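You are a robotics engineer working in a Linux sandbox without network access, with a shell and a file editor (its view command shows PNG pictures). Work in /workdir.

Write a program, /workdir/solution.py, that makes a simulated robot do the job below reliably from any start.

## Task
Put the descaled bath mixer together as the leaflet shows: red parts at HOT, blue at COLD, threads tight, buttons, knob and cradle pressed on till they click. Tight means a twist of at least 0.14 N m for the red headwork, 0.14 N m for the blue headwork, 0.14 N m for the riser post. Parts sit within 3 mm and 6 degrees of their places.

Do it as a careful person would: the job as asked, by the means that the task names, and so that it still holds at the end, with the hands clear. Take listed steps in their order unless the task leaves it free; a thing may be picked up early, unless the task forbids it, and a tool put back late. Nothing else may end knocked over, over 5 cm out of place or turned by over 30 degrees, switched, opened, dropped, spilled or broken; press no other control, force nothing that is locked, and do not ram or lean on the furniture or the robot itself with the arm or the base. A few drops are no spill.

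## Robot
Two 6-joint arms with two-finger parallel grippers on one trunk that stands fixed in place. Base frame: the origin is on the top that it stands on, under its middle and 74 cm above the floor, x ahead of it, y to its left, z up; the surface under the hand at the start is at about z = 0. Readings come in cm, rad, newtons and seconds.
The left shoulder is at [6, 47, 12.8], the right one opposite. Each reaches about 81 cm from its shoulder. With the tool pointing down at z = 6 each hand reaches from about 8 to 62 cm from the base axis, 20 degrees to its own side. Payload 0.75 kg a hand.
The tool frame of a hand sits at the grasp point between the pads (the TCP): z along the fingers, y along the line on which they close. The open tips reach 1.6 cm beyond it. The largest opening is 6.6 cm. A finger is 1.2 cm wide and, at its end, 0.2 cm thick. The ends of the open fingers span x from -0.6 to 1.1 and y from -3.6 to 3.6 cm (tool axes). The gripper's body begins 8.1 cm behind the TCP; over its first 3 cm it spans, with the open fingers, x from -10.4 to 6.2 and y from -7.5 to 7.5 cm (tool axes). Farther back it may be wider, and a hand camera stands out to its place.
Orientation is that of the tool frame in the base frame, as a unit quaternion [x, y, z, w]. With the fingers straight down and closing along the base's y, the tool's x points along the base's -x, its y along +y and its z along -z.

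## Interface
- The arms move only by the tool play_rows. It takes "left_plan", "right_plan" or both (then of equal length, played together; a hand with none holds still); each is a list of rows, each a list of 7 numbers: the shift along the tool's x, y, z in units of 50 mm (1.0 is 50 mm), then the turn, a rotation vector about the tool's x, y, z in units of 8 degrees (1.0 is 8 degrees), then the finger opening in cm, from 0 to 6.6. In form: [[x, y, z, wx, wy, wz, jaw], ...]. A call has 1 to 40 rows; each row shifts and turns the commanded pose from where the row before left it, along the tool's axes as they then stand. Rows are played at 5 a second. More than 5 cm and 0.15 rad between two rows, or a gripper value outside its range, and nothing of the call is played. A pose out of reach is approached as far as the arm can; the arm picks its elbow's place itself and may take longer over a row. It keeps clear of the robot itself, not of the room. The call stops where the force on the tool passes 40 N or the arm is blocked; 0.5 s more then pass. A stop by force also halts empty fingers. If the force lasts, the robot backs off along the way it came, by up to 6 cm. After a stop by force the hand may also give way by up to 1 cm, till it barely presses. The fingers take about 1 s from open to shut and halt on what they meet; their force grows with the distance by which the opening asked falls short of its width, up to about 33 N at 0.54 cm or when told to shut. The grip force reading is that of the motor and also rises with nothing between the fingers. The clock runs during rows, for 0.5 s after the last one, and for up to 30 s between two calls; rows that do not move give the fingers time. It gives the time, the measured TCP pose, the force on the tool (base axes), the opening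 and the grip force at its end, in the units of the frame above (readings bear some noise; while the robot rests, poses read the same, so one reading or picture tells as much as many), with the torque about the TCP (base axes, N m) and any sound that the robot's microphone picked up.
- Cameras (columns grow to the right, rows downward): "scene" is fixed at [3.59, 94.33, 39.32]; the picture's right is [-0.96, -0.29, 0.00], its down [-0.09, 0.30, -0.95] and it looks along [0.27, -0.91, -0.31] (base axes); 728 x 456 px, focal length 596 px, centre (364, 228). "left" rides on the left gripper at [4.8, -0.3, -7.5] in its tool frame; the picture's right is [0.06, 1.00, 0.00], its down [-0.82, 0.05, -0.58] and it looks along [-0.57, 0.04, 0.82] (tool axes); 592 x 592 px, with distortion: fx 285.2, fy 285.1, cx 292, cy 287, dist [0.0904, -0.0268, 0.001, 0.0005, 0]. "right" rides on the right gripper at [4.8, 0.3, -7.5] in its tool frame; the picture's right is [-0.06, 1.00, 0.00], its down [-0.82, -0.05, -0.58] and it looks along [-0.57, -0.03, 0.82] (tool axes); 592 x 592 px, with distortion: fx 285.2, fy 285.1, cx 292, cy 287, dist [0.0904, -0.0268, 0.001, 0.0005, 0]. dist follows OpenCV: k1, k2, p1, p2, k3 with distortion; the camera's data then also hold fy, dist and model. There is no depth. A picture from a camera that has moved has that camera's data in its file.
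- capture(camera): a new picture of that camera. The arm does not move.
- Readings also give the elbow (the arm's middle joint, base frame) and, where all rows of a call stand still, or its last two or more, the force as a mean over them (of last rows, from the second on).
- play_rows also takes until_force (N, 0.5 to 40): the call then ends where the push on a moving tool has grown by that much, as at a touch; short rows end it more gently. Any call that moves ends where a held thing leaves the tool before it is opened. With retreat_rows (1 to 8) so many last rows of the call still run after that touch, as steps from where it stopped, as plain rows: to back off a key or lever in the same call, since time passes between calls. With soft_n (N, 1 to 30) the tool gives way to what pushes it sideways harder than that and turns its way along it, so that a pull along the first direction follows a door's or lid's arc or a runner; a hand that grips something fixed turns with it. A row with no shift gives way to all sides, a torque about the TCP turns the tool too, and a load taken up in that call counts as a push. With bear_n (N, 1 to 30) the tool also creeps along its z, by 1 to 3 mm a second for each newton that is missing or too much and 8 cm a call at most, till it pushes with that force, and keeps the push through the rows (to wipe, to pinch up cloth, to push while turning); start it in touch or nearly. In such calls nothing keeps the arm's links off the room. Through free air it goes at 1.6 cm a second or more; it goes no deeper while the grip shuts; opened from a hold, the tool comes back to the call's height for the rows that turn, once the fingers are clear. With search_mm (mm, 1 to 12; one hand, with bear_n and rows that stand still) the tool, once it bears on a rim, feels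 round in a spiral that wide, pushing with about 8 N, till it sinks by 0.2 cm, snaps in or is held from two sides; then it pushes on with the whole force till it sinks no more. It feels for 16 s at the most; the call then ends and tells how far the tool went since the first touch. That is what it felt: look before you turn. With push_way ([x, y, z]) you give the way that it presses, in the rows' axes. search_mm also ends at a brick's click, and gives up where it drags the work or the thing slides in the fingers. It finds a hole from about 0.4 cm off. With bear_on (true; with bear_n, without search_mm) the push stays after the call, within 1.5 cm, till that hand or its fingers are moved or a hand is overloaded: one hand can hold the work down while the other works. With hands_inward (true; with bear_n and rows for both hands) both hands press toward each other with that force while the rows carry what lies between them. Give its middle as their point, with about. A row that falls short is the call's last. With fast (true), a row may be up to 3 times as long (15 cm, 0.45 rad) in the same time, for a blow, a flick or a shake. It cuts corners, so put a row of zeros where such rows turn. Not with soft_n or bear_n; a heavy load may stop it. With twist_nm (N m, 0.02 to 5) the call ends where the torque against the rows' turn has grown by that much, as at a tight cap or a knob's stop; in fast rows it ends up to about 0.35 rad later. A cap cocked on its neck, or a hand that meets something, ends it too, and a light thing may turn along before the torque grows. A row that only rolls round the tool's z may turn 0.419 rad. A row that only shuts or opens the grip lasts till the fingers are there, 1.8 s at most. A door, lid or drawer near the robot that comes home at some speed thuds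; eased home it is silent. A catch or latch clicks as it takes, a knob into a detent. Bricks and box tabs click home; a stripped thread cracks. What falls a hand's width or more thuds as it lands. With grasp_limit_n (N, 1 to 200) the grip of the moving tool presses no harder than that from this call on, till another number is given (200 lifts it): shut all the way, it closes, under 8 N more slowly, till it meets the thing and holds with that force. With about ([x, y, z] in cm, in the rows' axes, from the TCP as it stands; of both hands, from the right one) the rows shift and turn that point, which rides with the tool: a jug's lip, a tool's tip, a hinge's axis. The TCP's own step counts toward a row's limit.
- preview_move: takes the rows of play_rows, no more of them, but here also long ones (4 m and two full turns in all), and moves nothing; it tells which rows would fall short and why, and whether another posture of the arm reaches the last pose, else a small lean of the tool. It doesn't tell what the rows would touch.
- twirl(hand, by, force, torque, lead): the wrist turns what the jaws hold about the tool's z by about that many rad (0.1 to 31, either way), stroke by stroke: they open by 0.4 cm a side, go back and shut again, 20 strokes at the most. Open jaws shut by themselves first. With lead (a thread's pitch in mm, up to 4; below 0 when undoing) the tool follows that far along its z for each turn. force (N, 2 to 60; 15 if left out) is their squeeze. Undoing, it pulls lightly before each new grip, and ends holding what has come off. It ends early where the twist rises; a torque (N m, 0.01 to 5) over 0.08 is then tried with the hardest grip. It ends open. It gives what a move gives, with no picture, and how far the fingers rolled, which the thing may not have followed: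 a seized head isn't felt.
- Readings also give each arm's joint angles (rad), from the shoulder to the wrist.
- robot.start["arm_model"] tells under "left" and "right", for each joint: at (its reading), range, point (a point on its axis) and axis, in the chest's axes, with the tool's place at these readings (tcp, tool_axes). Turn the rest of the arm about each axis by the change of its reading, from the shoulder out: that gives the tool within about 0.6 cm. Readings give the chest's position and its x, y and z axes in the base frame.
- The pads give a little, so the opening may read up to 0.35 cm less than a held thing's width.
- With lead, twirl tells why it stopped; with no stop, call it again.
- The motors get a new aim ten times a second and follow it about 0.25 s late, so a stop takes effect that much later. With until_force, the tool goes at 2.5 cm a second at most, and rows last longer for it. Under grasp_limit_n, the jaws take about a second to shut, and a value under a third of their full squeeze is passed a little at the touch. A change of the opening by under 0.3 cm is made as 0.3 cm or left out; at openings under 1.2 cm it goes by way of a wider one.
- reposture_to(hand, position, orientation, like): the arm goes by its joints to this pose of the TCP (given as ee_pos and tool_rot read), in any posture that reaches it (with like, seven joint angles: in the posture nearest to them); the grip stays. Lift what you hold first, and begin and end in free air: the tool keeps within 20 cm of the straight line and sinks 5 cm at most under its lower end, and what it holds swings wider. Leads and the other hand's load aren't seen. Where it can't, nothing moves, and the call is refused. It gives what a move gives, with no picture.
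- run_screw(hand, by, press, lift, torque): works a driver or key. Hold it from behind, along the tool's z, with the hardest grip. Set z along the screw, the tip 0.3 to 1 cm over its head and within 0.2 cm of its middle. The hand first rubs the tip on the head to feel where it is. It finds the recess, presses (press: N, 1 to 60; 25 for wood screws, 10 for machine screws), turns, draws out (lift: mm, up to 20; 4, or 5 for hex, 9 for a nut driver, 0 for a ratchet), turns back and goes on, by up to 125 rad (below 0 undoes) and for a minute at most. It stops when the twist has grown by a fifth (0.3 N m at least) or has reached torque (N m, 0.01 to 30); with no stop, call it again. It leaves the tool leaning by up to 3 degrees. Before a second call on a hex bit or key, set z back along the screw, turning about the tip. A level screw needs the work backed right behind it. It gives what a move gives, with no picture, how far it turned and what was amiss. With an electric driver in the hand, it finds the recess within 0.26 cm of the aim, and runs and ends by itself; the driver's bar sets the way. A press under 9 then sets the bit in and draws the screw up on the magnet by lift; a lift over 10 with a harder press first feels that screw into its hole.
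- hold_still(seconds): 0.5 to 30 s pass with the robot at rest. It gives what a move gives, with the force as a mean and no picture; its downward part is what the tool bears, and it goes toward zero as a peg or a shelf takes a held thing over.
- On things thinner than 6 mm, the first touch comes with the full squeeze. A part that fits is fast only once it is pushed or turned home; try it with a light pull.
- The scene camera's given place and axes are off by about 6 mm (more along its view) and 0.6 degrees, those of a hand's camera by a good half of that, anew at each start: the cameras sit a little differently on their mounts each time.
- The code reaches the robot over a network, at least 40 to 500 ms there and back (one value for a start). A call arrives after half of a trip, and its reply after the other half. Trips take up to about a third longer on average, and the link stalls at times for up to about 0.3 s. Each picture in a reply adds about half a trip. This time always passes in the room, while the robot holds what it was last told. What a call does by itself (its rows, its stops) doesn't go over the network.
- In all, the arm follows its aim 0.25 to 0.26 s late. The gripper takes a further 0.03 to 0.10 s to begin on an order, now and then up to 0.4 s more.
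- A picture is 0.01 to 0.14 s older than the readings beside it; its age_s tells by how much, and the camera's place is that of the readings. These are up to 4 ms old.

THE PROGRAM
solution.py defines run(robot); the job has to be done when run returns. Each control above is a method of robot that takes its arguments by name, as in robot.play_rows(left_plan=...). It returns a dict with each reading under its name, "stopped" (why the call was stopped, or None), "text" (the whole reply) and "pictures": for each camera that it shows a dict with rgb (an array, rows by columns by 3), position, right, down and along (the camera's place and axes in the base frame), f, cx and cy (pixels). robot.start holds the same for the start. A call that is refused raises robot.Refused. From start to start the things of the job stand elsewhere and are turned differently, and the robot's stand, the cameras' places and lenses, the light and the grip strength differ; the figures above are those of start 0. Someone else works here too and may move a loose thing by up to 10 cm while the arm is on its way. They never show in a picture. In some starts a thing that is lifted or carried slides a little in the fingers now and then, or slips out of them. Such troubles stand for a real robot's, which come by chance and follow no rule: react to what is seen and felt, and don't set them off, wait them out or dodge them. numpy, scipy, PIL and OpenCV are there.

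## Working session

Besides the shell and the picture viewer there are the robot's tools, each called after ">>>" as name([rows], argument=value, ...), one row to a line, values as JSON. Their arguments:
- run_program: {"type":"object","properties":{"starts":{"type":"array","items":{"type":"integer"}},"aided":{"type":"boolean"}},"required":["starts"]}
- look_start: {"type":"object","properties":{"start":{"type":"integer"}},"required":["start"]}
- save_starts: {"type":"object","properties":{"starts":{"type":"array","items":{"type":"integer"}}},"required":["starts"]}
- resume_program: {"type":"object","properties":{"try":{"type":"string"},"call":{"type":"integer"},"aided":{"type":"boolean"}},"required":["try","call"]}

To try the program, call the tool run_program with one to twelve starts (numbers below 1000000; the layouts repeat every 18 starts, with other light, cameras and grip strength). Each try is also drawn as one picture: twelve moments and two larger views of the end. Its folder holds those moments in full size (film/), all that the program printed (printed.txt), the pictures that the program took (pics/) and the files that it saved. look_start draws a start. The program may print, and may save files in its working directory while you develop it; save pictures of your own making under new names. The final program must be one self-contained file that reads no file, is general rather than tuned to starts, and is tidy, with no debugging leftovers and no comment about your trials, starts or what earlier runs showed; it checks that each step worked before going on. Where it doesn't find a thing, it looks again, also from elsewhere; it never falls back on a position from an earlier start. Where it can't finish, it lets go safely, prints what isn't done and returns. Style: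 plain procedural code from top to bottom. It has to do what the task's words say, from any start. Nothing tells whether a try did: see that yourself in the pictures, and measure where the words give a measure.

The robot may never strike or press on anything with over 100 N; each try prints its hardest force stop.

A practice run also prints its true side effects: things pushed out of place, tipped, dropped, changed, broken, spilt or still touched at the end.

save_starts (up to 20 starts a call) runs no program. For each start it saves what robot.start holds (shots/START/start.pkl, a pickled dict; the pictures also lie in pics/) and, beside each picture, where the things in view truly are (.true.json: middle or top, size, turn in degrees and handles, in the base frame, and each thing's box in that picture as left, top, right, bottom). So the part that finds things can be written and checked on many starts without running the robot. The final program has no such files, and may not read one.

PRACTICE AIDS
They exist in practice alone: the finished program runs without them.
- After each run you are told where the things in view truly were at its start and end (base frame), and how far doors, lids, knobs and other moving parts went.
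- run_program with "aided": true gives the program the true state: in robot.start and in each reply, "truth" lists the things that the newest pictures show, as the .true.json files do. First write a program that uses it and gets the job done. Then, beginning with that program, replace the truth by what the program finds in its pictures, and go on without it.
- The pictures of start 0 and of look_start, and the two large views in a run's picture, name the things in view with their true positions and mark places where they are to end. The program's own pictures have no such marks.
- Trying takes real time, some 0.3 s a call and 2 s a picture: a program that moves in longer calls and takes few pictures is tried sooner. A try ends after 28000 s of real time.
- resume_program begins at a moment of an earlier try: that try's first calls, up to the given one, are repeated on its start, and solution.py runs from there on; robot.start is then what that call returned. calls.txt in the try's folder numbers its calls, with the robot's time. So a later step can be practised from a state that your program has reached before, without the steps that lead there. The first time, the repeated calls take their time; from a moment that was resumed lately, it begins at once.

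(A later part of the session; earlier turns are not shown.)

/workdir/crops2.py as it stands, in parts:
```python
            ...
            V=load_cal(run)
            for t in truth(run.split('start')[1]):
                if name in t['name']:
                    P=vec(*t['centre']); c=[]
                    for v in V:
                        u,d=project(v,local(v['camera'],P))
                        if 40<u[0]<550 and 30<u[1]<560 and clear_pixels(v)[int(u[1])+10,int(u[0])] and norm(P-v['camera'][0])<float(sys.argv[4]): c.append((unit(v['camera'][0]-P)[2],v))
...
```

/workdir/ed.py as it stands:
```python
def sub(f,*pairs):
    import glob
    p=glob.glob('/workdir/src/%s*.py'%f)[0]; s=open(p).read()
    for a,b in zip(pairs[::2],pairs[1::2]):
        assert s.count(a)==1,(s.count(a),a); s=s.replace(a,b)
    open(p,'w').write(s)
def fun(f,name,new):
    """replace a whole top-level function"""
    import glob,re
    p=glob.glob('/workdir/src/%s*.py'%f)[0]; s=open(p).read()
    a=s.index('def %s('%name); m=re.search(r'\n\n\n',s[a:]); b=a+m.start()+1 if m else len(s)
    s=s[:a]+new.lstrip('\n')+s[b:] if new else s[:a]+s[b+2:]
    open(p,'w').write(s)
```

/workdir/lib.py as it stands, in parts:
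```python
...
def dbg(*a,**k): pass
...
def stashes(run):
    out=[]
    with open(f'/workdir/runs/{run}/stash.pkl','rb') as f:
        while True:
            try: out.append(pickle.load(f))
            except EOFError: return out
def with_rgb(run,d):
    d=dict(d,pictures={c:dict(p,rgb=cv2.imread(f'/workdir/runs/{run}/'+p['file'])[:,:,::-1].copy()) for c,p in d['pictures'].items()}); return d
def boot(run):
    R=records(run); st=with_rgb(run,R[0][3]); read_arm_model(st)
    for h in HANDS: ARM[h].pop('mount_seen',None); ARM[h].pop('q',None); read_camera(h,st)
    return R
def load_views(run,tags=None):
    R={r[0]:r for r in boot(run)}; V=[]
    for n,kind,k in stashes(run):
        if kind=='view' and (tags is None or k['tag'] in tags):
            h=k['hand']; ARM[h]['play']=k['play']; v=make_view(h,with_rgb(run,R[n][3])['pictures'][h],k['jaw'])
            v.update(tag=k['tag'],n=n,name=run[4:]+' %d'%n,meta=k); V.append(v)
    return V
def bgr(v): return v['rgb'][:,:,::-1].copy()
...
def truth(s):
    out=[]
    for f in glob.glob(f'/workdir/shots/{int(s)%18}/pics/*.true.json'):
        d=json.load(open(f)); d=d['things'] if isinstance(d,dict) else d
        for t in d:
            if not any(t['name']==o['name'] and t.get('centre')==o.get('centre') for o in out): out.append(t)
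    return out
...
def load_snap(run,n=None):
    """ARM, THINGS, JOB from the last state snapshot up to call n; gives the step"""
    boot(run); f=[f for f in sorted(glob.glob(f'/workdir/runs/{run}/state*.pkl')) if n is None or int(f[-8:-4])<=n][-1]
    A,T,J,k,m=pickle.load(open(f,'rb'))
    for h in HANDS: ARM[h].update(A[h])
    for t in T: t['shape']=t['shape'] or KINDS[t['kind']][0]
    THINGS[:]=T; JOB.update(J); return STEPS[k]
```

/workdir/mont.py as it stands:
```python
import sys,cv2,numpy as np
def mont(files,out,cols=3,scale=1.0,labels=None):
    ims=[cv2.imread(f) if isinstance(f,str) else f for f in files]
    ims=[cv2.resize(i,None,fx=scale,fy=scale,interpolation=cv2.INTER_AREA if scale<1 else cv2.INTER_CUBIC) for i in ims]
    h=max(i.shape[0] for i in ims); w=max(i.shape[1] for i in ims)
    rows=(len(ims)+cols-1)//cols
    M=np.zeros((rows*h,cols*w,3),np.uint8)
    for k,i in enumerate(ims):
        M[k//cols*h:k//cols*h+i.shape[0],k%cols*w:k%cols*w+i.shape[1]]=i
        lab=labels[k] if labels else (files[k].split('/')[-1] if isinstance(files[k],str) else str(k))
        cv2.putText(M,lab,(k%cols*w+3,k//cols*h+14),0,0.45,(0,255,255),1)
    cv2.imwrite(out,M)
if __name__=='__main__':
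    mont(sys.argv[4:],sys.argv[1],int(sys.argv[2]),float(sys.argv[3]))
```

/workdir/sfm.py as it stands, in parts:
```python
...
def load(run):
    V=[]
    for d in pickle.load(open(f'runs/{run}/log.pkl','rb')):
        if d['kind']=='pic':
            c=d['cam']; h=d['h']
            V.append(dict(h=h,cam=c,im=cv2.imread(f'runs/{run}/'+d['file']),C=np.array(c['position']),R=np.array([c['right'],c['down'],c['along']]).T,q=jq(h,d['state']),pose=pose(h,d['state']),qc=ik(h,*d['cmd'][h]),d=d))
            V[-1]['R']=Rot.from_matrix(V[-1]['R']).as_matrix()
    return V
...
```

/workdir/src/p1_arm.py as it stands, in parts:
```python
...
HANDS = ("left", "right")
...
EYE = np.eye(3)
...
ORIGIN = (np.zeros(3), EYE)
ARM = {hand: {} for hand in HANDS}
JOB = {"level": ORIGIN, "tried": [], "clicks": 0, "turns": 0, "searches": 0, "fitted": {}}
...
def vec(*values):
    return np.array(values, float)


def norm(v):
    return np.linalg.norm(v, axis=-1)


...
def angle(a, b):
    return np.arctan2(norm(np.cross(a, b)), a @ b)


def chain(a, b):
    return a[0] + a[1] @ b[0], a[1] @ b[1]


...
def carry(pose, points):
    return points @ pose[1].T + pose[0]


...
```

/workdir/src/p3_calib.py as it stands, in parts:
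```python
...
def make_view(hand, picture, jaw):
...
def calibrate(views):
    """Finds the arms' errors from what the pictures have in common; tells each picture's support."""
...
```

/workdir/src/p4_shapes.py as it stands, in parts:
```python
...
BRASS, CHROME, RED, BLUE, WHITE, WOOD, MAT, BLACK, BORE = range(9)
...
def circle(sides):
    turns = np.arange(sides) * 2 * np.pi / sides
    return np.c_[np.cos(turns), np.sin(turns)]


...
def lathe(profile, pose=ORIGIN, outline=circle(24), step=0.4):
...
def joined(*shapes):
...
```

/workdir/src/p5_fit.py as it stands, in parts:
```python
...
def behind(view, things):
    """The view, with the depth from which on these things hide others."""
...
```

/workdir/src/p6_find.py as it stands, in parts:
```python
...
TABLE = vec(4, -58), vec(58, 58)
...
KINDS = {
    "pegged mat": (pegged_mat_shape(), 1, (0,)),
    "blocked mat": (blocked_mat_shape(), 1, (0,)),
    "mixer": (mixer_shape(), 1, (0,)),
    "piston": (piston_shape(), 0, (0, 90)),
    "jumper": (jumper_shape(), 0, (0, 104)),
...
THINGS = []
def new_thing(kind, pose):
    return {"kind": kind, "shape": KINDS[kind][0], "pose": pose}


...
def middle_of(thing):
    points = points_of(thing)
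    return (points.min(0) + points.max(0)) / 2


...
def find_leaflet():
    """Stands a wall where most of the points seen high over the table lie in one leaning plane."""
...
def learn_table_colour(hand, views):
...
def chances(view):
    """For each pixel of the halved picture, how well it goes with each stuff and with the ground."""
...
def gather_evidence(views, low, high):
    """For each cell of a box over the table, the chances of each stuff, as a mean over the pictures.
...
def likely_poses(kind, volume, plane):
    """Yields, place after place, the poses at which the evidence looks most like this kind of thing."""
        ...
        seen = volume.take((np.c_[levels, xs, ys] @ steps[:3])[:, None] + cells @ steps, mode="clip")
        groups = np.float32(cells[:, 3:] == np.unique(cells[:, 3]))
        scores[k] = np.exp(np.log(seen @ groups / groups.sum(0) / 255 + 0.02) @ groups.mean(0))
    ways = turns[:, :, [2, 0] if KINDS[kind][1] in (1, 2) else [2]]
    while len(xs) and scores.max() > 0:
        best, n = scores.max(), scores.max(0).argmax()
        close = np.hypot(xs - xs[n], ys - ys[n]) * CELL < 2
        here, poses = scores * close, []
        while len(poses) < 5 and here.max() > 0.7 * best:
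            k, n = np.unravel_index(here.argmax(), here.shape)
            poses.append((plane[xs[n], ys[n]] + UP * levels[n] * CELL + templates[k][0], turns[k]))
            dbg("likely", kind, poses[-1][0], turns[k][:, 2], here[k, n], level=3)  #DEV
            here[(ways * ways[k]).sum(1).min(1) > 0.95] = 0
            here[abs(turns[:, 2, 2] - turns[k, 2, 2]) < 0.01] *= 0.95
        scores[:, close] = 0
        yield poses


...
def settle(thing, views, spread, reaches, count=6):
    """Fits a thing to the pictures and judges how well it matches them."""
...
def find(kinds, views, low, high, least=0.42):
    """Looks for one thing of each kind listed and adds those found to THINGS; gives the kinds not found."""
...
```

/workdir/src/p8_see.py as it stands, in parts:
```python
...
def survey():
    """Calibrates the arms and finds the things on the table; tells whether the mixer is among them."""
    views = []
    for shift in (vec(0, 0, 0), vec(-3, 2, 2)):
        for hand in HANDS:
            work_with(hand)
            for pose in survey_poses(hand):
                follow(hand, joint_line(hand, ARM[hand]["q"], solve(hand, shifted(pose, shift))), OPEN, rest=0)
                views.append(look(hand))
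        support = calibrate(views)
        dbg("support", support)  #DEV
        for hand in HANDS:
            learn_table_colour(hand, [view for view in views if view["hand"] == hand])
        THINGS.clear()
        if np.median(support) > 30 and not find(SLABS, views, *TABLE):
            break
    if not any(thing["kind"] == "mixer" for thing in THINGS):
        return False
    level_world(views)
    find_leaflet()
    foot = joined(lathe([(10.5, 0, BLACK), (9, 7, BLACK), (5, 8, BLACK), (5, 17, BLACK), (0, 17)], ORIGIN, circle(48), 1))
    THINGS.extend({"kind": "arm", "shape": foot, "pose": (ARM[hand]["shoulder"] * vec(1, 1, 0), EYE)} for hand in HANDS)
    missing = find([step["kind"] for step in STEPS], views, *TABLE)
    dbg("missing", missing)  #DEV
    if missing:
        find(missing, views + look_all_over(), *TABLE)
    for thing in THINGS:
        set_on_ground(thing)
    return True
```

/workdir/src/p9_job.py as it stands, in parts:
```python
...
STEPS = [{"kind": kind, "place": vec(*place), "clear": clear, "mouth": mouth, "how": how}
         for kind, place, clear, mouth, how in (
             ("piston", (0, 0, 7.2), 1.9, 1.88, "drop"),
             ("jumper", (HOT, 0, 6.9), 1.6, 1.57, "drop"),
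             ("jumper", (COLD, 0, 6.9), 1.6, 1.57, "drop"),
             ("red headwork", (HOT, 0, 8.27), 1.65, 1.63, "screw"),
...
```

```bash
cd /workdir; cat lib.py | head -46; sed -n 59,100p lib.py; cat t_find.py; python3 mont.py v/a.png 4 0.62 $(ls runs/018_start2031/pics/*right.png | sed -n '2p;4p;8p;10p') $(ls runs/018_start195/pics/*right.png | sed -n '2p;4p;8p;10p')
```

```text
"""dev: load the src modules into one namespace, plus helpers for old recordings"""
import os
os.environ.setdefault('OMP_NUM_THREADS','1'); os.environ.setdefault('OPENBLAS_NUM_THREADS','1')
import glob,pickle,sys,time
def dbg(*a,**k): pass
for _f in sorted(glob.glob('/workdir/src/p*.py')): exec(compile(open(_f).read(),_f,'exec'))
np.set_printoptions(precision=2,suppress=True,linewidth=170); cv2.setNumThreads(1)
from mont import mont
deg=np.degrees; rad=np.radians
if 'clear_pixels' not in globals():
    def clear_pixels(v):
        m=ARM[v['hand']]['inside'].astype(np.uint8)
        cv2.fillPoly(m,[np.array([[0,235],[205,205],[205,250],[60,592],[0,592]]),np.array([[592,235],[378,205],[378,250],[510,592],[592,592]])],0); return m>0
def load_old(run):
    st=pickle.load(open(f'/workdir/shots/{run.split("start")[1]}/start.pkl','rb')); read_arm_model(st)
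    for h in HANDS: read_camera(h,st); ARM[h].pop('mount_seen',None)
    V=[]; prev={}
    for d in pickle.load(open(f'/workdir/runs/{run}/log.pkl','rb')):
        h=d['h']
        if d['kind']=='play':
            q=solve(h,read_pose(h,d))
            if h in prev: ARM[h]['play']=np.clip(ARM[h]['play']+(q-prev[h])/0.004,-1,1)
            prev[h]=q
        else:
            pic=dict(d['cam'],rgb=cv2.imread(f'/workdir/runs/{run}/'+d['file'])[:,:,::-1].copy())
            v=make_view(h,pic,6.6); v['thing']=d.get('thing'); v['truth']=d.get('truth'); v['name']=run[4:]+' '+d['file'][2:5]; V.append(v)
    return V
def load_cal(run):
    V=load_old(run); cal,cams=pickle.load(open(f'/workdir/runs/{run}/cal.pkl','rb'))
    for h in HANDS: ARM[h]['cal']=cal[h]
    for v,c in zip(V,cams): v['camera']=c
    return V
def records(run):
    out=[]
    with open(f'/workdir/runs/{run}/rec.pkl','rb') as f:
        while True:
            try: out.append(pickle.load(f))
            except EOFError: return out
def stashes(run):
    out=[]
    with open(f'/workdir/runs/{run}/stash.pkl','rb') as f:
        while True:
            try: out.append(pickle.load(f))
            except EOFError: return out
def with_rgb(run,d):
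    d=dict(d,pictures={c:dict(p,rgb=cv2.imread(f'/workdir/runs/{run}/'+p['file'])[:,:,::-1].copy()) for c,p in d['pictures'].items()}); return d
import json
def truth(s):
    out=[]
    for f in glob.glob(f'/workdir/shots/{int(s)%18}/pics/*.true.json'):
        d=json.load(open(f)); d=d['things'] if isinstance(d,dict) else d
        for t in d:
            if not any(t['name']==o['name'] and t.get('centre')==o.get('centre') for o in out): out.append(t)
    return out
def overlay(v,shape,pose,out=400,pad=1.25,col=(0,255,0),more=()):
    u=project(v,local(v['camera'],carry(pose,shape['centres'])))[0]; c=(u.min(0)+u.max(0))/2; h=min(np.ptp(u,axis=0).max()*pad/2+4,330); s=out/2/h
    M=np.array([[s,0,out/2-s*c[0]],[0,s,out/2-s*c[1]]]); im=cv2.warpAffine(bgr(v),M,(out,out),flags=cv2.INTER_CUBIC)
    for sh,po,cl in [(shape,pose,col)]*any(col)+list(more):
        e,m,a,l=outline_points(v,sh,po)
        for p in m@M[:,:2].T+M[:,2]: cv2.circle(im,tuple(np.int32(p*16).tolist()),14,cl,-1,cv2.LINE_AA,4)
    return im

def load_any(run,fresh=False):
    """calibrated views of any run (cached)"""
    old=int(run[:3])<7
    V=load_old(run) if old else load_views(run,['survey'])
    f=f'/workdir/runs/{run}/cal3.pkl'
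    if fresh or not os.path.exists(f):
        calibrate(V); pickle.dump(({h:ARM[h]['cal'] for h in HANDS},[v['camera'] for v in V],JOB['cloud']),open(f,'wb'))
    cal,cams,JOB['cloud']=pickle.load(open(f,'rb'))
    for h in HANDS: ARM[h]['cal']=cal[h]
    for v,c in zip(V,cams): v['camera']=c
    return V

def load_state(run,n):
    """THINGS, cal and level as they were at the last look up to call n"""
    boot(run); k=[k for m,kind,k in stashes(run) if kind=='view' and m<=n][-1]
    for h in HANDS: ARM[h]['cal']=k['cal'][h]
    JOB['level']=k['level']; THINGS[:]=[new_thing(a,p) for a,p in k['things'] if a in KINDS]
    return k

def load_snap(run,n=None):
    """ARM, THINGS, JOB from the last state snapshot up to call n; gives the step"""
    boot(run); f=[f for f in sorted(glob.glob(f'/workdir/runs/{run}/state*.pkl')) if n is None or int(f[-8:-4])<=n][-1]
    A,T,J,k,m=pickle.load(open(f,'rb'))
    for h in HANDS: ARM[h].update(A[h])
    for t in T: t['shape']=t['shape'] or KINDS[t['kind']][0]
    THINGS[:]=T; JOB.update(J); return STEPS[k]
from lib import *
import lib
PARTS=['piston','jumper','jumper','red headwork','blue headwork','shroud','shroud','handle','handle','knob','red button','blue button','riser','cradle','handset']
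f=open('find%s.txt'%sys.argv[1],'w')
def dbg(*a,**k): print(*[('%.2f'%x if isinstance(x,(float,np.floating)) else x) for x in a],file=f,flush=True)
lib.dbg=dbg
for s in map(int,sys.argv[1:]):
    JOB['level']=ORIGIN; run='007_start%d'%s; V=load_any(run); GT=pickle.load(open(f'runs/{run}/gt.pkl','rb')); THINGS.clear(); dbg('START',s)
    for h in HANDS: learn_table_colour(h,[v for v in V if v['hand']==h])
    t=time.time(); a=find(list(SLABS),V,*TABLE); level_world(V); find_leaflet(); dbg('leaf',THINGS[-1]['pose'][0],np.ptp(THINGS[-1]['shape']['centres'],axis=0)); t1=time.time(); b=find(PARTS,V,*TABLE); t2=time.time()
    bad=[]
    for k,p,sup in GT:
        p=chain(JOB['level'],p); g=new_thing(k,p); c=[(norm(middle_of(g)-middle_of(x)),x) for x in THINGS if x['kind']==k]
        if not c: continue
        d,x=min(c,key=lambda a:a[0]); an=deg(angle(p[1][:,2],x['pose'][1][:,2]))
        if k=='piston': an=min(an,180-an)
        if d>0.15 or an>5: bad.append('%s %.2f %d (gt %.2f now %.2f)'%(k,d,an,sup,x['match']))
    print(s,'missing',a+b,'t %.0f %.0f'%(t1-t,t2-t1),[(x['kind'],round(float(x['match']),2)) for x in THINGS if x.get('match',1)<0.55],bad,flush=True)
```

View /workdir/v/a.png

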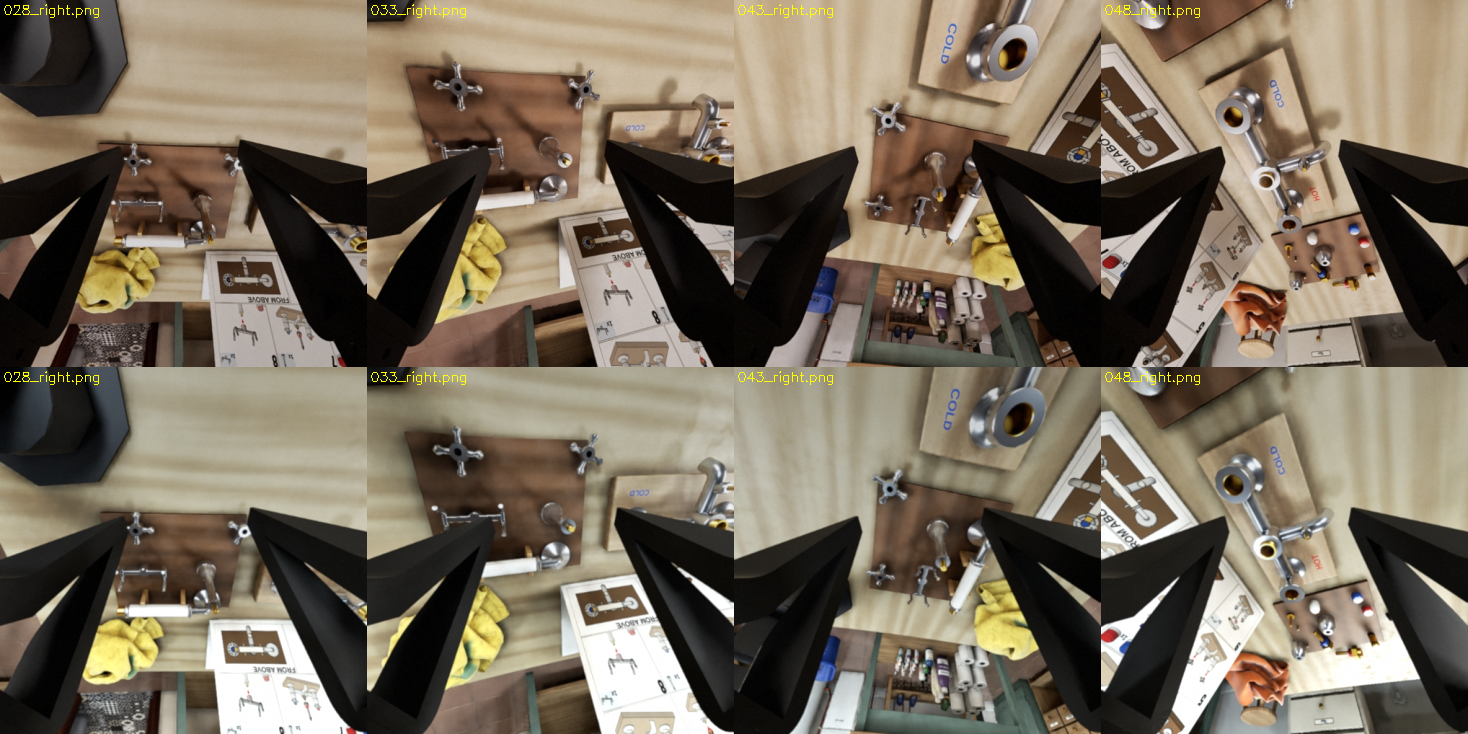

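```bash
cd /workdir; grep -E "guess (pegged|blocked|mixer)|likely (pegged|blocked)" runs/018_start2031/dbg.txt | head -20| cut -c1-150; grep -E "guess (handle|cradle|handset)" runs/018_start2031/dbg.txt | awk '{print}' | grep -E "\] 0\.[3-9][0-9]* \[" | head -20 | cut -c1-150; grep -E "(likely|guess) riser \[ *3[1-5]\.[0-9]* +-2[5-9]" runs/018_start2031/dbg.txt | head -20 | cut -c1-150; cat > t_a.py <<'EOF'
from lib import *
run='018_start2031'; load_snap(run,80)
for t in THINGS: print(t['kind'],middle_of(t),round(t.get('match',0),2))
print([ARM[h]['wood'] for h in HANDS])
A={h:dict(ARM[h]) for h in HANDS}; lv=JOB['level']
V=load_views(run,['survey'])
ims=[]
for v in [v for v in V if v['hand']=='right'][1:8:2]:
    c=chances(v); ims+= [cv2.resize(bgr(v),(296,296)),np.dstack([c[...,CHROME],c[...,BRASS],c[...,MAT]])]
mont(ims,'v/a.png',4,1.25)
EOF
python3 t_a.py
```

```text
  [38 71s] guess mixer [36.26 -3.42  4.61] 0.568 [0.64 0.89 5.  ] False
  [38 71s] guess mixer [39.28 -3.68  4.61] 0.372 [0.47 0.8  5.  ] False
  [38 71s] guess mixer [37.16 -4.57  4.16] 0.21 [0.27 0.77 5.  ] False
  [38 71s] likely blocked mat [ 32.4 -33.2   0. ] [0. 0. 1.] 0.784
  [38 71s] likely blocked mat [ 31.2 -32.8   0. ] [0. 0. 1.] 0.614
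  [38 71s] likely blocked mat [ 32.4 -32.8   0. ] [0. 0. 1.] 0.581
  [38 71s] guess blocked mat [ 32.32 -33.12   2.3 ] 0.598 [0.6 1.  5. ] False
  [38 71s] likely blocked mat [38.4 26.   0. ] [0. 0. 1.] 0.762
  [38 71s] likely blocked mat [38.4 24.8  0. ] [0. 0. 1.] 0.663
  [38 71s] likely blocked mat [38.  25.6  0. ] [0. 0. 1.] 0.611
  [38 71s] likely blocked mat [37.6 26.   0. ] [0. 0. 1.] 0.568
  [38 71s] guess blocked mat [38.53 26.45  1.92] 0.364 [0.36 1.   5.  ] False
  [38 71s] likely blocked mat [38.  22.8  0. ] [0. 0. 1.] 0.758
  [38 71s] likely blocked mat [37.2 24.4  0. ] [0. 0. 1.] 0.636
  [38 71s] likely blocked mat [39.2 24.   0. ] [0. 0. 1.] 0.593
  [38 71s] guess blocked mat [38.12 22.61  2.11] 0.407 [0.41 1.   5.  ] False
  [38 71s] likely pegged mat [38.4 24.4  0. ] [0. 0. 1.] 0.842
  [38 71s] likely pegged mat [36.8 24.   0. ] [0. 0. 1.] 0.636
  [38 71s] likely pegged mat [38.  23.6  0. ] [0. 0. 1.] 0.591
  [38 71s] guess pegged mat [38.4  24.59  0.86] 0.724 [0.72 1.   5.  ] False
  [38 71s] guess handset [ 40.4  -34.46   3.38] 0.685 [0.68 1.   5.  ] False
  [38 71s] guess cradle [ 31.77 -38.56   3.11] 0.646 [0.65 1.   5.  ] False
  [38 71s] guess handle [ 23.44 -38.27   1.93] 0.657 [0.66 1.   5.  ] False
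  [38 71s] guess handle [ 25.16 -20.99   1.82] 0.633 [0.63 1.   5.  ] False
  [38 71s] guess handle [ 31.52 -38.69   2.  ] 0.33 [0.35 0.95 5.  ] True
  [38 71s] guess handset [ 40.42 -34.45   3.32] 0.674 [ 0.67  1.   10.  ] True
  [38 71s] guess handle [ 23.43 -38.29   1.9 ] 0.649 [0.65 1.   7.  ] True
  [38 71s] guess cradle [ 31.76 -38.58   3.06] 0.636 [0.64 1.   9.  ] True
  [38 71s] guess handle [ 25.16 -20.99   1.85] 0.631 [0.63 1.   8.  ] True
  [38 71s] guess handle [ 31.52 -38.69   2.  ] 0.33 [0.35 0.95 5.  ] True
  [377 818s] guess handle [13.86 -0.09  1.19] 0.597 [0.6 1.  4. ] False
  [377 818s] guess handle [13.87 -0.09  1.18] 0.596 [0.6 1.  4. ] False
  [377 818s] guess handle [13.86 -0.09  1.19] 0.597 [0.6 1.  4. ] True
  [377 818s] guess handle [13.86 -0.09  1.18] 0.594 [0.59 1.   4.  ] True
pegged mat [38.38 24.58  1.  ] 0.71
blocked mat [ 32.33 -33.13   2.15] 0.58
mixer [36.27 -3.42  4.6 ] 0.63
leaflet [58.23 -4.99 12.43] 0
arm [ 5.99 47.    8.72] 0
arm [  5.99 -47.     8.72] 0
handset [ 40.42 -34.45   3.25] 0.67
shroud [38.82 23.04  2.35] 0.63
cradle [ 31.74 -38.6    3.03] 0.64
blue headwork [41.57 27.78  2.11] 0.69
red headwork [38.38 36.88  1.39] 0.7
handle [ 23.41 -38.27   1.8 ] 0.65
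handle [ 25.16 -20.98   1.8 ] 0.63
knob [39.06 16.87  1.9 ] 0.66
piston [31.1  31.77  2.4 ] 0.72
red button [29.44 23.    1.5 ] 0.58
jumper [24.77 27.42  0.93] 0.71
jumper [45.47 18.11  2.3 ] 0.72
blue button [30.17 18.42  1.5 ] 0.56
shroud [49.07 29.48  2.35] 0.59
[array([ 0.02, -0.13,  5.32], dtype=float32), array([ 0.09, -0.15,  5.21], dtype=float32)]
```

View /workdir/v/a.png

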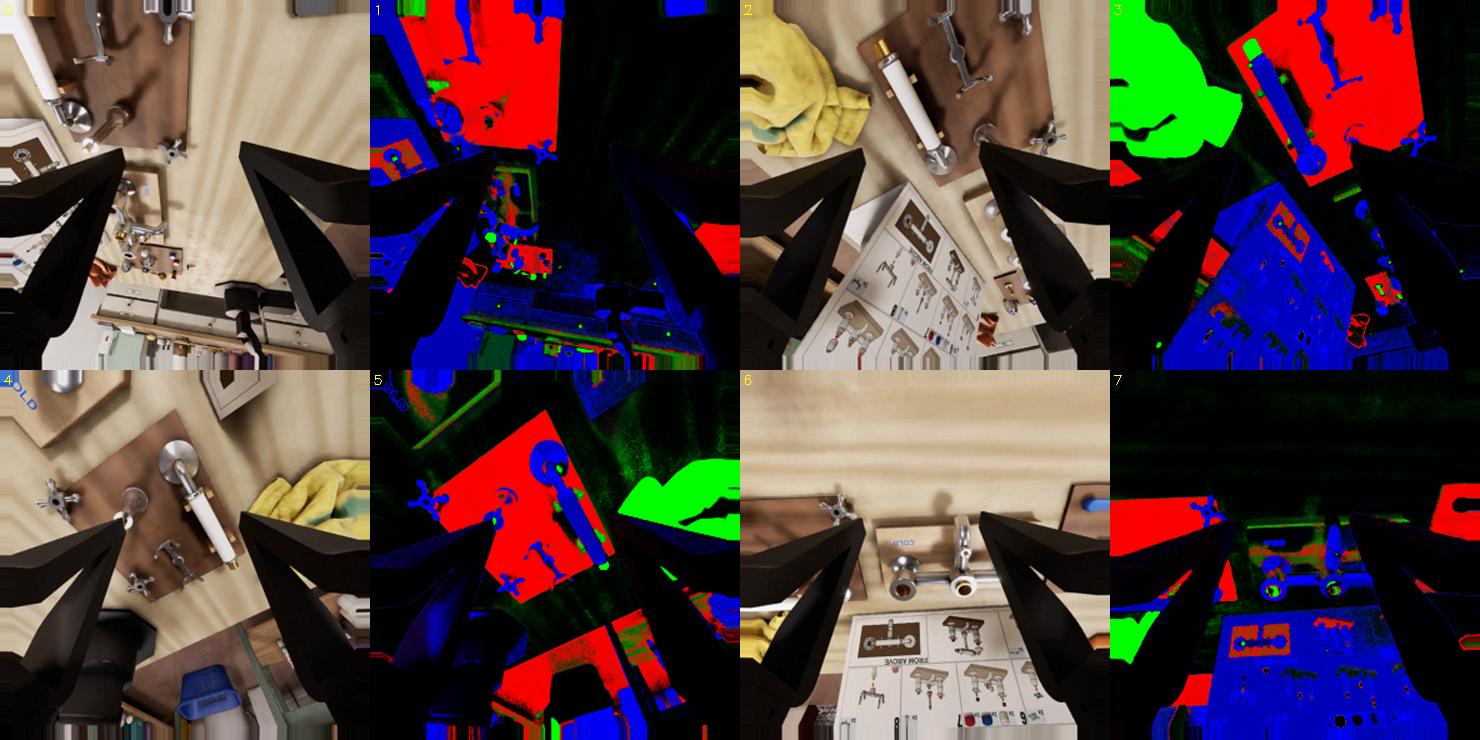

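```bash
cd /workdir; grep -H "\] missing" runs/*/dbg.txt | grep -v "\[\]" | cut -c1-150; grep -l "\] missing" runs/*/dbg.txt | wc -l; grep -l "\] missing" runs/*/dbg.txt | cut -d/ -f2 | cut -c1-3 | uniq -c; for r in runs/01[68]_*; do echo -n "$r: "; awk '/\] missing/{exit} /guess/{n[$4]++} END{for(k in n) if (n[k]>6) printf "%s=%d ",k,n[k]; print ""}' $r/dbg.txt; done; awk '/\] missing/{exit} /guess handle/{print}' runs/018_start2031/dbg.txt | cut -c1-100 | head -35
```

```text
runs/010_start12/dbg.txt:[38 66s] missing ['shroud']
runs/010_start4/dbg.txt:[38 85s] missing ['riser']
runs/010_start6/dbg.txt:[38 71s] missing ['jumper']
runs/015_start108/dbg.txt:[38 66s] missing ['handle', 'handle']
runs/015_start109/dbg.txt:[38 67s] missing ['handle', 'handle']
runs/015_start110/dbg.txt:[38 66s] missing ['handle', 'handle']
runs/015_start111/dbg.txt:[38 66s] missing ['handle', 'handle']
runs/015_start112/dbg.txt:[38 82s] missing ['handle', 'handle']
runs/015_start113/dbg.txt:[38 76s] missing ['handle', 'handle']
runs/015_start114/dbg.txt:[38 69s] missing ['handle', 'handle']
runs/015_start115/dbg.txt:[38 69s] missing ['handle', 'handle']
runs/015_start116/dbg.txt:[38 66s] missing ['handle', 'handle']
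runs/015_start117/dbg.txt:[38 80s] missing ['handle', 'handle']
runs/015_start118/dbg.txt:[38 69s] missing ['handle', 'handle']
runs/015_start119/dbg.txt:[38 66s] missing ['handle', 'handle']
runs/016_start120/dbg.txt:[38 71s] missing ['handle', 'handle']
runs/016_start121/dbg.txt:[38 80s] missing ['handle', 'handle']
runs/016_start122/dbg.txt:[38 65s] missing ['handle', 'handle']
runs/016_start123/dbg.txt:[38 70s] missing ['handle', 'handle', 'riser']
runs/016_start124/dbg.txt:[38 67s] missing ['handle', 'handle']
runs/016_start125/dbg.txt:[38 65s] missing ['handle', 'handle']
runs/016_start129/dbg.txt:[38 84s] missing ['handle', 'handle']
runs/016_start130/dbg.txt:[38 80s] missing ['handle', 'handle']
runs/016_start131/dbg.txt:[38 67s] missing ['handle', 'handle']
runs/016_start133/dbg.txt:[38 78s] missing ['handle', 'handle']
runs/016_start134/dbg.txt:[38 86s] missing ['handle', 'handle']
runs/016_start135/dbg.txt:[38 72s] missing ['handle', 'handle']
runs/018_start1021/dbg.txt:[38 70s] missing ['handle', 'handle']
runs/018_start192/dbg.txt:[38 70s] missing ['handle', 'handle']
runs/018_start193/dbg.txt:[38 66s] missing ['handle', 'handle']
runs/018_start194/dbg.txt:[38 70s] missing ['handle', 'handle']
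runs/018_start195/dbg.txt:[38 65s] missing ['handle', 'handle']
runs/018_start196/dbg.txt:[38 78s] missing ['handle', 'handle']
runs/018_start197/dbg.txt:[38 66s] missing ['handle', 'handle']
runs/018_start200/dbg.txt:[38 78s] missing ['handle', 'handle']
runs/018_start2031/dbg.txt:[38 71s] missing ['handle', 'handle', 'riser']
runs/018_start204/dbg.txt:[38 72s] missing ['handle', 'handle']
runs/018_start206/dbg.txt:[38 71s] missing ['handle', 'handle']
runs/018_start3040/dbg.txt:[38 74s] missing ['handle', 'handle']
70
      6 009
      6 010
      6 012
     10 013
      6 014
     12 015
     12 016
     12 018
runs/016_start120: shroud=16 red=10 knob=8 handle=70 
runs/016_start121: shroud=10 red=22 riser=8 handle=70 blocked=20 
runs/016_start122: handle=70 
runs/016_start123: shroud=66 red=10 riser=60 handle=70 blocked=12 blue=22 mixer=20 
runs/016_start124: red=10 handle=72 blocked=60 
runs/016_start125: handle=70 blocked=8 
runs/016_start129: shroud=66 red=22 handle=70 
runs/016_start130: shroud=10 red=22 riser=18 handle=70 blocked=20 blue=10 
runs/016_start131: shroud=12 red=22 knob=8 handle=70 blocked=8 
runs/016_start133: red=62 handle=70 blocked=12 
runs/016_start134: red=10 handle=70 blocked=8 
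runs/016_start135: handle=70 blocked=20 blue=10 
runs/018_start1021: shroud=10 red=10 handle=70 
runs/018_start192: shroud=8 red=22 knob=20 handle=70 
runs/018_start193: red=10 handle=70 blocked=8 
runs/018_start194: riser=10 handle=70 
runs/018_start195: cradle=8 red=22 riser=8 handle=74 blocked=24 mixer=8 
runs/018_start196: red=10 handle=70 blocked=20 
runs/018_start197: red=10 piston=12 handle=70 blocked=20 
runs/018_start200: shroud=22 red=10 riser=8 handle=70 
runs/018_start2031: shroud=22 riser=60 handle=70 blocked=8 blue=10 mixer=20 
runs/018_start204: riser=10 knob=20 handle=70 
runs/018_start206: jumper=8 handle=70 
runs/018_start3040: handle=74 blocked=60 
  [38 71s] guess handle [ 23.44 -38.27   1.93] 0.657 [0.66 1.   5.  ] False
  [38 71s] guess handle [ 25.16 -20.99   1.82] 0.633 [0.63 1.   5.  ] False
  [38 71s] guess handle [ 31.52 -38.69   2.  ] 0.33 [0.35 0.95 5.  ] True
  [38 71s] guess handle [38.57 22.42  2.07] 0.256 [0.26 0.99 5.  ] False
  [38 71s] guess handle [ 31.75 -36.9    1.71] 0.24 [0.3  0.81 5.  ] False
  [38 71s] guess handle [  8.19 -36.97   0.58] 0.154 [0.19 0.82 3.  ] False
  [38 71s] guess handle [  8.19 -36.97   0.58] 0.154 [0.19 0.82 3.  ] False
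  [38 71s] guess handle [ 10.55 -37.73   0.53] 0.174 [0.22 0.78 3.  ] False
  [38 71s] guess handle [49.38 29.23  0.67] 0.268 [0.28 0.96 5.  ] False
  [38 71s] guess handle [  6.14 -37.28   0.49] 0.21 [0.22 0.93 3.  ] False
  [38 71s] guess handle [13.94 40.94  1.11] 0.195 [0.2  0.98 2.  ] False
  [38 71s] guess handle [15.91 42.43  0.97] 0.164 [0.18 0.91 3.  ] False
  [38 71s] guess handle [15.41 44.52  0.79] 0.17 [0.17 0.98 3.  ] False
  [38 71s] guess handle [  8.19 -36.97   0.58] 0.154 [0.19 0.82 3.  ] False
  [38 71s] guess handle [ 10.55 -37.73   0.53] 0.174 [0.22 0.78 3.  ] False
  [38 71s] guess handle [49.38 29.23  0.67] 0.268 [0.28 0.96 5.  ] False
  [38 71s] guess handle [  6.14 -37.28   0.49] 0.21 [0.22 0.93 3.  ] False
  [38 71s] guess handle [13.94 40.94  1.11] 0.195 [0.2  0.98 2.  ] False
  [38 71s] guess handle [15.91 42.43  0.97] 0.164 [0.18 0.91 3.  ] False
  [38 71s] guess handle [15.41 44.52  0.79] 0.17 [0.17 0.98 3.  ] False
  [38 71s] guess handle [ 47.96 -11.6    1.48] 0.135 [0.22 0.61 5.  ] False
  [38 71s] guess handle [50.18 10.56  0.88] 0.27 [0.28 0.97 5.  ] False
  [38 71s] guess handle [49.9  14.03  0.55] 0.172 [0.22 0.78 5.  ] False
  [38 71s] guess handle [ 48.19 -18.32   0.66] 0.192 [0.25 0.76 5.  ] True
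  [38 71s] guess handle [ 48.17 -13.22   0.9 ] 0.146 [0.23 0.64 5.  ] False
  [38 71s] guess handle [15.2  49.35  1.02] 0.15 [0.15 0.99 3.  ] False
  [38 71s] guess handle [ 47.58 -16.53   1.39] 0.128 [0.23 0.55 5.  ] False
  [38 71s] guess handle [15.39 47.03  0.85] 0.153 [0.16 0.97 3.  ] False
  [38 71s] guess handle [ 48.08 -25.14  -0.16] 0.165 [0.22 0.75 5.  ] False
  [38 71s] guess handle [49.16 -3.13  1.3 ] 0.28 [0.28 1.   5.  ] False
  [38 71s] guess handle [13.84 51.95  1.31] 0.173 [0.18 0.98 3.  ] False
  [38 71s] guess handle [ 49.83 -27.8    1.09] 0.167 [0.25 0.66 5.  ] True
  [38 71s] guess handle [49.96  1.03  0.68] 0.225 [0.23 0.96 5.  ] True
  [38 71s] guess handle [12.19 39.11  0.71] 0.0954 [0.17 0.57 3.  ] False
  [38 71s] guess handle [ 12.56 -39.13   0.39] 0.158 [0.22 0.71 2.  ] False
```

```bash
cd /workdir; python3 - <<'EOF'
from ed import *
sub('p8','''find([step["kind"] for step in STEPS], views, *TABLE)''','''find({tuple(step["place"]): step["kind"] for step in STEPS}.values(), views, *TABLE)''')
EOF
cat > t_rank0.py <<'EOF'
"""cache calibrated survey views + reference things"""
from lib import *
def survey_of(run):
    R={r[0]:r for r in boot(run)}; JOB['level']=ORIGIN; V=[]
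    for n,kind,k in stashes(run):
        if kind=='view' and k['tag']=='survey':
            h=k['hand']; ARM[h]['play']=k['play']; V.append(make_view(h,with_rgb(run,R[n][3])['pictures'][h],k['jaw']))
    f=f'/workdir/runs/{run}/cal3.pkl'
    if not os.path.exists(f):
        calibrate(V); pickle.dump(({h:ARM[h]['cal'] for h in HANDS},[v['camera'] for v in V],JOB['cloud']),open(f,'wb'))
    cal,cams,cloud=pickle.load(open(f,'rb'))
    S=[k for n,kind,k in stashes(run) if kind=='view' and k['tag']=='look']; k=next(k for k,k2 in zip(S,S[1:]) if k2['held'])
    for h in HANDS: ARM[h]['cal']=cal[h]
    JOB['level']=k['level']; JOB['cloud']=carry(k['level'],cloud)
    for v,c in zip(V,cams): v['camera']=chain(k['level'],c); v.pop('clear',None)
    for h in HANDS: learn_table_colour(h,[v for v in V if v['hand']==h])
    THINGS[:]=[new_thing(a,p) for a,p in k['things'] if a in KINDS]
    if run=='018_start2031': THINGS.append(settle(new_thing('riser',(vec(33,-27.15,.8),EYE)),V,[.5]*3+[.02]*3,(.6,.3,.15)))
    find_leaflet()
    foot = joined(lathe([(10.5, 0, BLACK), (9, 7, BLACK), (5, 8, BLACK), (5, 17, BLACK), (0, 17)], ORIGIN, circle(48), 1))
    THINGS.extend({"kind": "arm", "shape": foot, "pose": (ARM[hand]["shoulder"] * vec(1, 1, 0), EYE)} for hand in HANDS)
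    return V
RUNS=[f.split('/')[1] for f in sorted(glob.glob('runs/01*/dbg.txt')) if '] missing' in open(f).read()]
EOF
cat > t_rank.py <<'EOF'
from t_rank0 import *
runs=sys.argv[2:] or RUNS[::-1][int(sys.argv[1])::2]
for run in runs:
    V=survey_of(run); ALL=list(THINGS); out=[]
    for kinds in (('riser','shroud','jumper'),):
        gone=[t for t in ALL if t['kind'] in kinds]; THINGS[:]=[t for t in ALL if t['kind'] not in kinds]
        W=[behind(v,[t for t in THINGS if t['kind'] in KINDS]) for v in V]; vol,plane=gather_evidence(W,*TABLE)
        for t in gone:
            for r,poses in zip(range(200),likely_poses(t['kind'],vol,plane)):
                if any(norm(middle_of(new_thing(t['kind'],p))-middle_of(t))<1.0 and angle(p[1][:,2],t['pose'][1][:,2])<0.7 for p in poses): break
            out.append('%s%s %d'%(t['kind'],'^' if t['pose'][1][2,2]>0.95 else '',r))
    print(run,*out,sep=' | ',flush=True)
EOF
(timeout 570 python3 t_rank.py 0 > a.txt 2>&1 &  timeout 570 python3 t_rank.py 1 > b.txt 2>&1; wait); cat a.txt b.txt | sort
```

```text
010_start10 | shroud^ 0 | jumper^ 0 | jumper 1 | riser^ 0 | shroud 1
010_start12 | riser 0 | shroud^ 0 | jumper^ 0 | jumper^ 1
010_start13 | riser 0 | shroud^ 0 | shroud^ 1 | jumper^ 0 | jumper^ 1
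010_start4 | shroud^ 0 | shroud^ 1 | jumper^ 0 | jumper^ 1
010_start6 | riser^ 0 | shroud^ 0 | shroud^ 1 | jumper^ 0
010_start8 | riser^ 0 | shroud^ 0 | shroud^ 1 | jumper^ 0 | jumper^ 1
012_start18 | riser^ 4
012_start21 | riser^ 0
012_start26 | riser^ 1
012_start33 | riser^ 1
012_start35 | riser^ 8
012_start50 | riser^ 0
013_start15 | shroud^ 0 | jumper^ 0 | jumper 1 | riser^ 18 | shroud^ 1
013_start16 | riser^ 1 | jumper^ 0 | jumper^ 1 | shroud^ 1 | shroud^ 0
013_start17 | shroud^ 0 | shroud^ 1 | jumper^ 0 | jumper^ 1 | riser^ 2
013_start19 | riser 0 | shroud^ 0 | shroud^ 1 | jumper^ 0 | jumper 1
013_start20 | riser^ 0 | shroud^ 0 | shroud^ 1 | jumper^ 0 | jumper 1
013_start22 | riser^ 0 | jumper^ 0 | jumper^ 1 | shroud^ 1 | shroud^ 0
013_start24 | shroud^ 0 | shroud^ 1 | jumper^ 0 | jumper 1 | riser^ 4
013_start25 | riser 0 | shroud^ 0 | shroud^ 1 | jumper^ 0 | jumper^ 1
013_start28 | riser^ 0 | jumper^ 0 | jumper 1 | shroud^ 1 | shroud^ 0
013_start44 | riser^ 0 | shroud^ 0 | jumper^ 0 | jumper^ 1 | shroud^ 1
014_start29 | riser 0 | shroud^ 0
014_start36 | shroud 1 | riser^ 0
014_start39 | riser^ 0 | shroud^ 0
014_start41 | shroud^ 0 | riser 0
014_start45 | riser 0 | shroud^ 0
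014_start48 | riser 0 | shroud^ 0
015_start108 | riser^ 0 | shroud^ 0 | shroud 1 | jumper^ 0 | jumper^ 1
015_start109 | riser 0 | shroud^ 0 | shroud^ 1 | jumper^ 0 | jumper 1
015_start110 | riser^ 0 | shroud^ 0 | shroud^ 1 | jumper^ 0 | jumper 1
015_start111 | riser^ 0 | shroud^ 0 | shroud^ 1 | jumper^ 1 | jumper 3
015_start112 | shroud^ 0 | shroud^ 1 | jumper^ 0 | jumper^ 1 | riser^ 1
015_start113 | riser 0 | shroud^ 0 | shroud^ 1 | jumper^ 0 | jumper^ 1
015_start114 | riser^ 0 | shroud^ 0 | shroud^ 1 | jumper^ 0 | jumper 11
015_start115 | riser 0 | shroud^ 0 | jumper^ 0 | jumper^ 1 | shroud^ 1
015_start116 | riser^ 0 | shroud^ 0 | shroud^ 1 | jumper^ 0 | jumper^ 1
015_start117 | riser 0 | shroud^ 0 | shroud^ 1 | jumper^ 0 | jumper^ 1
015_start118 | riser^ 0 | shroud^ 0 | shroud^ 1 | jumper^ 0 | jumper 4
015_start119 | riser 0 | shroud^ 0 | shroud^ 1 | jumper^ 0 | jumper^ 1
016_start120 | riser 0 | shroud^ 0 | jumper^ 0 | jumper^ 1 | shroud^ 6
016_start121 | shroud^ 1 | jumper^ 0 | jumper 1 | riser 0 | shroud^ 0
016_start122 | riser^ 1 | shroud^ 0 | shroud^ 1 | jumper^ 0 | jumper^ 1
016_start123 | jumper 0 | jumper^ 1 | shroud^ 0 | shroud^ 1
016_start124 | riser^ 0 | shroud^ 0 | shroud^ 1 | jumper^ 0 | jumper^ 1
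016_start125 | riser^ 0 | shroud^ 0 | shroud^ 1 | jumper^ 0 | jumper^ 1
016_start129 | riser^ 0 | jumper 0 | jumper^ 1 | shroud^ 1 | shroud^ 0
016_start130 | shroud^ 1 | jumper^ 0 | jumper^ 1 | riser^ 9 | shroud^ 0
016_start131 | riser 0 | jumper^ 0 | jumper^ 1 | shroud^ 0 | shroud^ 1
016_start133 | riser 0 | shroud^ 0 | shroud^ 1 | jumper^ 0 | jumper^ 1
016_start134 | riser^ 0 | shroud^ 0 | shroud^ 199 | jumper^ 0 | jumper^ 1
016_start135 | riser 0 | shroud^ 0 | shroud^ 1 | jumper^ 0 | jumper^ 1
018_start1021 | riser 0 | shroud^ 1 | jumper^ 0 | jumper 1 | shroud^ 0
018_start192 | riser 0 | shroud^ 0 | shroud^ 3 | jumper^ 0 | jumper^ 1
018_start193 | riser 0 | shroud^ 0 | shroud^ 1 | jumper^ 0 | jumper 1
018_start194 | shroud^ 0 | shroud^ 1 | jumper^ 0 | jumper^ 1 | riser^ 2
018_start195 | shroud^ 0 | shroud^ 1 | jumper 1 | jumper^ 2 | riser^ 2
018_start196 | riser^ 0 | shroud^ 0 | shroud^ 1 | jumper^ 0 | jumper^ 1
018_start197 | riser^ 0 | shroud^ 0 | shroud^ 1 | jumper^ 0 | jumper^ 1
018_start200 | shroud^ 1 | jumper^ 0 | jumper 1 | riser^ 0 | shroud^ 0
018_start2031 | shroud^ 0 | jumper 0 | jumper^ 2 | shroud^ 1 | riser^ 52
018_start204 | shroud^ 0 | shroud^ 1 | jumper^ 0 | jumper 1 | riser^ 2
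018_start206 | riser^ 0 | shroud^ 0 | shroud^ 1 | jumper^ 0 | jumper^ 1
018_start3040 | riser^ 0 | shroud^ 0 | shroud^ 1 | jumper^ 0 | jumper^ 1
```

```bash
cd /workdir; python3 - <<'EOF'
s=open('t_rank0.py').read()
s=s.replace("""    if run=='018_start2031': THINGS.append(settle(new_thing('riser',(vec(33,-27.15,.8),EYE)),V,[.5]*3+[.02]*3,(.6,.3,.15)))
""","""    for t in truth(run.split('start')[1]):
        kind={'riser post':'riser','bell shroud':'shroud'}.get(t['name'])
        if kind and t['tilt']<5 and not any(x['kind']==kind and norm(middle_of(x)-t['centre'])<2 for x in THINGS):
            THINGS.append(settle(new_thing(kind,(vec(*t['centre'][:2],t['foot_top_z'][0]),EYE)),V,[.5]*3+[.02]*3,(.8,.4,.15)))
""")
open('t_rank0.py','w').write(s)
EOF
cat > t_rank.py <<'EOF'
from t_rank0 import *
os.makedirs('/tmp/vol',exist_ok=True)
for run in [r for r in RUNS if r[:3] not in('012','014')][::-1][int(sys.argv[1])::2]:
    V=survey_of(run); ALL=list(THINGS); kinds=('riser','shroud','jumper','handle','cradle')
    gone=[(t['kind'],t['pose']) for t in ALL if t['kind'] in kinds]; THINGS[:]=[t for t in ALL if t['kind'] not in kinds]
    W=[behind(v,THINGS) for v in V]; vol,plane=gather_evidence(W,*TABLE)
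    pickle.dump((vol,plane,gone,list(THINGS)),open(f'/tmp/vol/{run}.pkl','wb'))
EOF
cat > t_rank2.py <<'EOF'
from lib import *
import lib,collections
def mk(th,st):
    def telling(shape, R):
        level = shape["normals"] @ R[2] > th
        return np.where(level, vec(1, 1, 1, 1, 1, 0, 1, 1, 0)[shape["stuff"]], vec(1, st, 1, 1, 1, 0, 1, 0, 0)[shape["stuff"]])
    return telling
lib.telling=mk(*map(float,sys.argv[1:3])); out=collections.defaultdict(list)
for f in sorted(glob.glob('/tmp/vol/*.pkl')):
    vol,plane,gone,THINGS[:]=pickle.load(open(f,'rb'))
    for kind in sys.argv[3:]:
        T=[new_thing(k,p) for k,p in gone if k==kind]; rank=[199]*len(T)
        for r,poses in zip(range(200),likely_poses(kind,vol,plane)):
            for i,t in enumerate(T):
                if any(norm(middle_of(new_thing(kind,p))-middle_of(t))<1.0 and angle(p[1][:,2],t['pose'][1][:,2])<0.7 for p in poses): rank[i]=min(rank[i],r)
            if max(rank,default=0)<199: break
        out[kind]+=['%s%s:%d'%(f[18:-4],'^'*int(t['pose'][1][2,2]>0.95),r) for t,r in zip(T,rank) if r>=len(T)]
print(sys.argv[1:3])
for k in out: print(k,*out[k])
EOF
(timeout 400 python3 t_rank.py 0 &  timeout 400 python3 t_rank.py 1; wait); ls /tmp/vol | wc -l; time (python3 t_rank2.py 0.5 0.2 riser shroud >a.txt & python3 t_rank2.py 0.72 0.05 riser shroud > b.txt; wait); cat a.txt b.txt
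```

```text
52
['0.5', '0.2']
riser 4^:1 15^:8 16^:1 17^:2 24^:3 122^:1 123^:29 130^:10 194^:2 195^:2 2031^:29 204^:1
shroud 44^:2 108:2 116^:3 118^:2 120^:5 134^:199 192^:6 206^:2
['0.72', '0.05']
riser 15^:2 17^:1 123^:3 194^:1 2031^:3
shroud 44^:199 108:2 113^:2 116^:199 118^:199 119^:2 120^:199 134^:199 192^:199 206^:199
real	0m30.009s
user	0m56.648s
sys	0m0.497s
```

```bash
cd /workdir; python3 - <<'EOF'
from ed import *
sub('p6','''        while len(poses) < 5 and here.max() > 0.7 * best:
''','''        here[turns[:, 2, 2] > 0.99] *= best / max(here[turns[:, 2, 2] > 0.99].max(), 1e-9)
        while len(poses) < 6 and here.max() > 0.7 * best:
''')
EOF
(python3 t_rank2.py 0.5 0.2 riser shroud jumper handle cradle >a.txt & python3 t_rank2.py 0.72 0.05 riser shroud jumper handle cradle > b.txt; wait); cat a.txt b.txt; (python3 t_rank2.py 0.72 0.1 riser shroud handle cradle >a.txt & python3 t_rank2.py 0.62 0.05 riser shroud handle cradle > b.txt; wait); cat a.txt b.txt
```

```text
['0.5', '0.2']
riser 4^:1 15^:8 16^:1 17^:2 24^:3 122^:1 123^:29 130^:10 194^:2 195^:2 2031^:29 204^:1
shroud 44^:2 108:2 116^:3 118^:2 120^:5 134^:199 192^:6 206^:2
jumper 111:3 114:12 118:2 195^:2 2031^:2
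handle 19:2
cradle
['0.72', '0.05']
riser 15^:2 17^:1 123^:3 194^:1 2031^:3
shroud 44^:199 108:2 113^:2 116^:199 119^:2 120^:2 134^:199 192^:4 206^:199
jumper 111:3 114:11 118:2 195^:2 2031^:2
handle 19:2 109:2 115:3 133:2
cradle
['0.72', '0.1']
riser 15^:3 17^:1 123^:5 130^:1 194^:2 2031^:9
shroud 108:2 113^:2 116^:199 119^:2 120^:2 134^:199 192^:4 206^:199
handle 19:2 109:2 115:199 133:2
cradle
['0.62', '0.05']
riser 15^:2 17^:1 123^:4 194^:1 195^:1 2031^:5 204^:1
shroud 44^:14 108:2 118^:2 120^:4 134^:199 192^:6
handle 19:2
cradle
```

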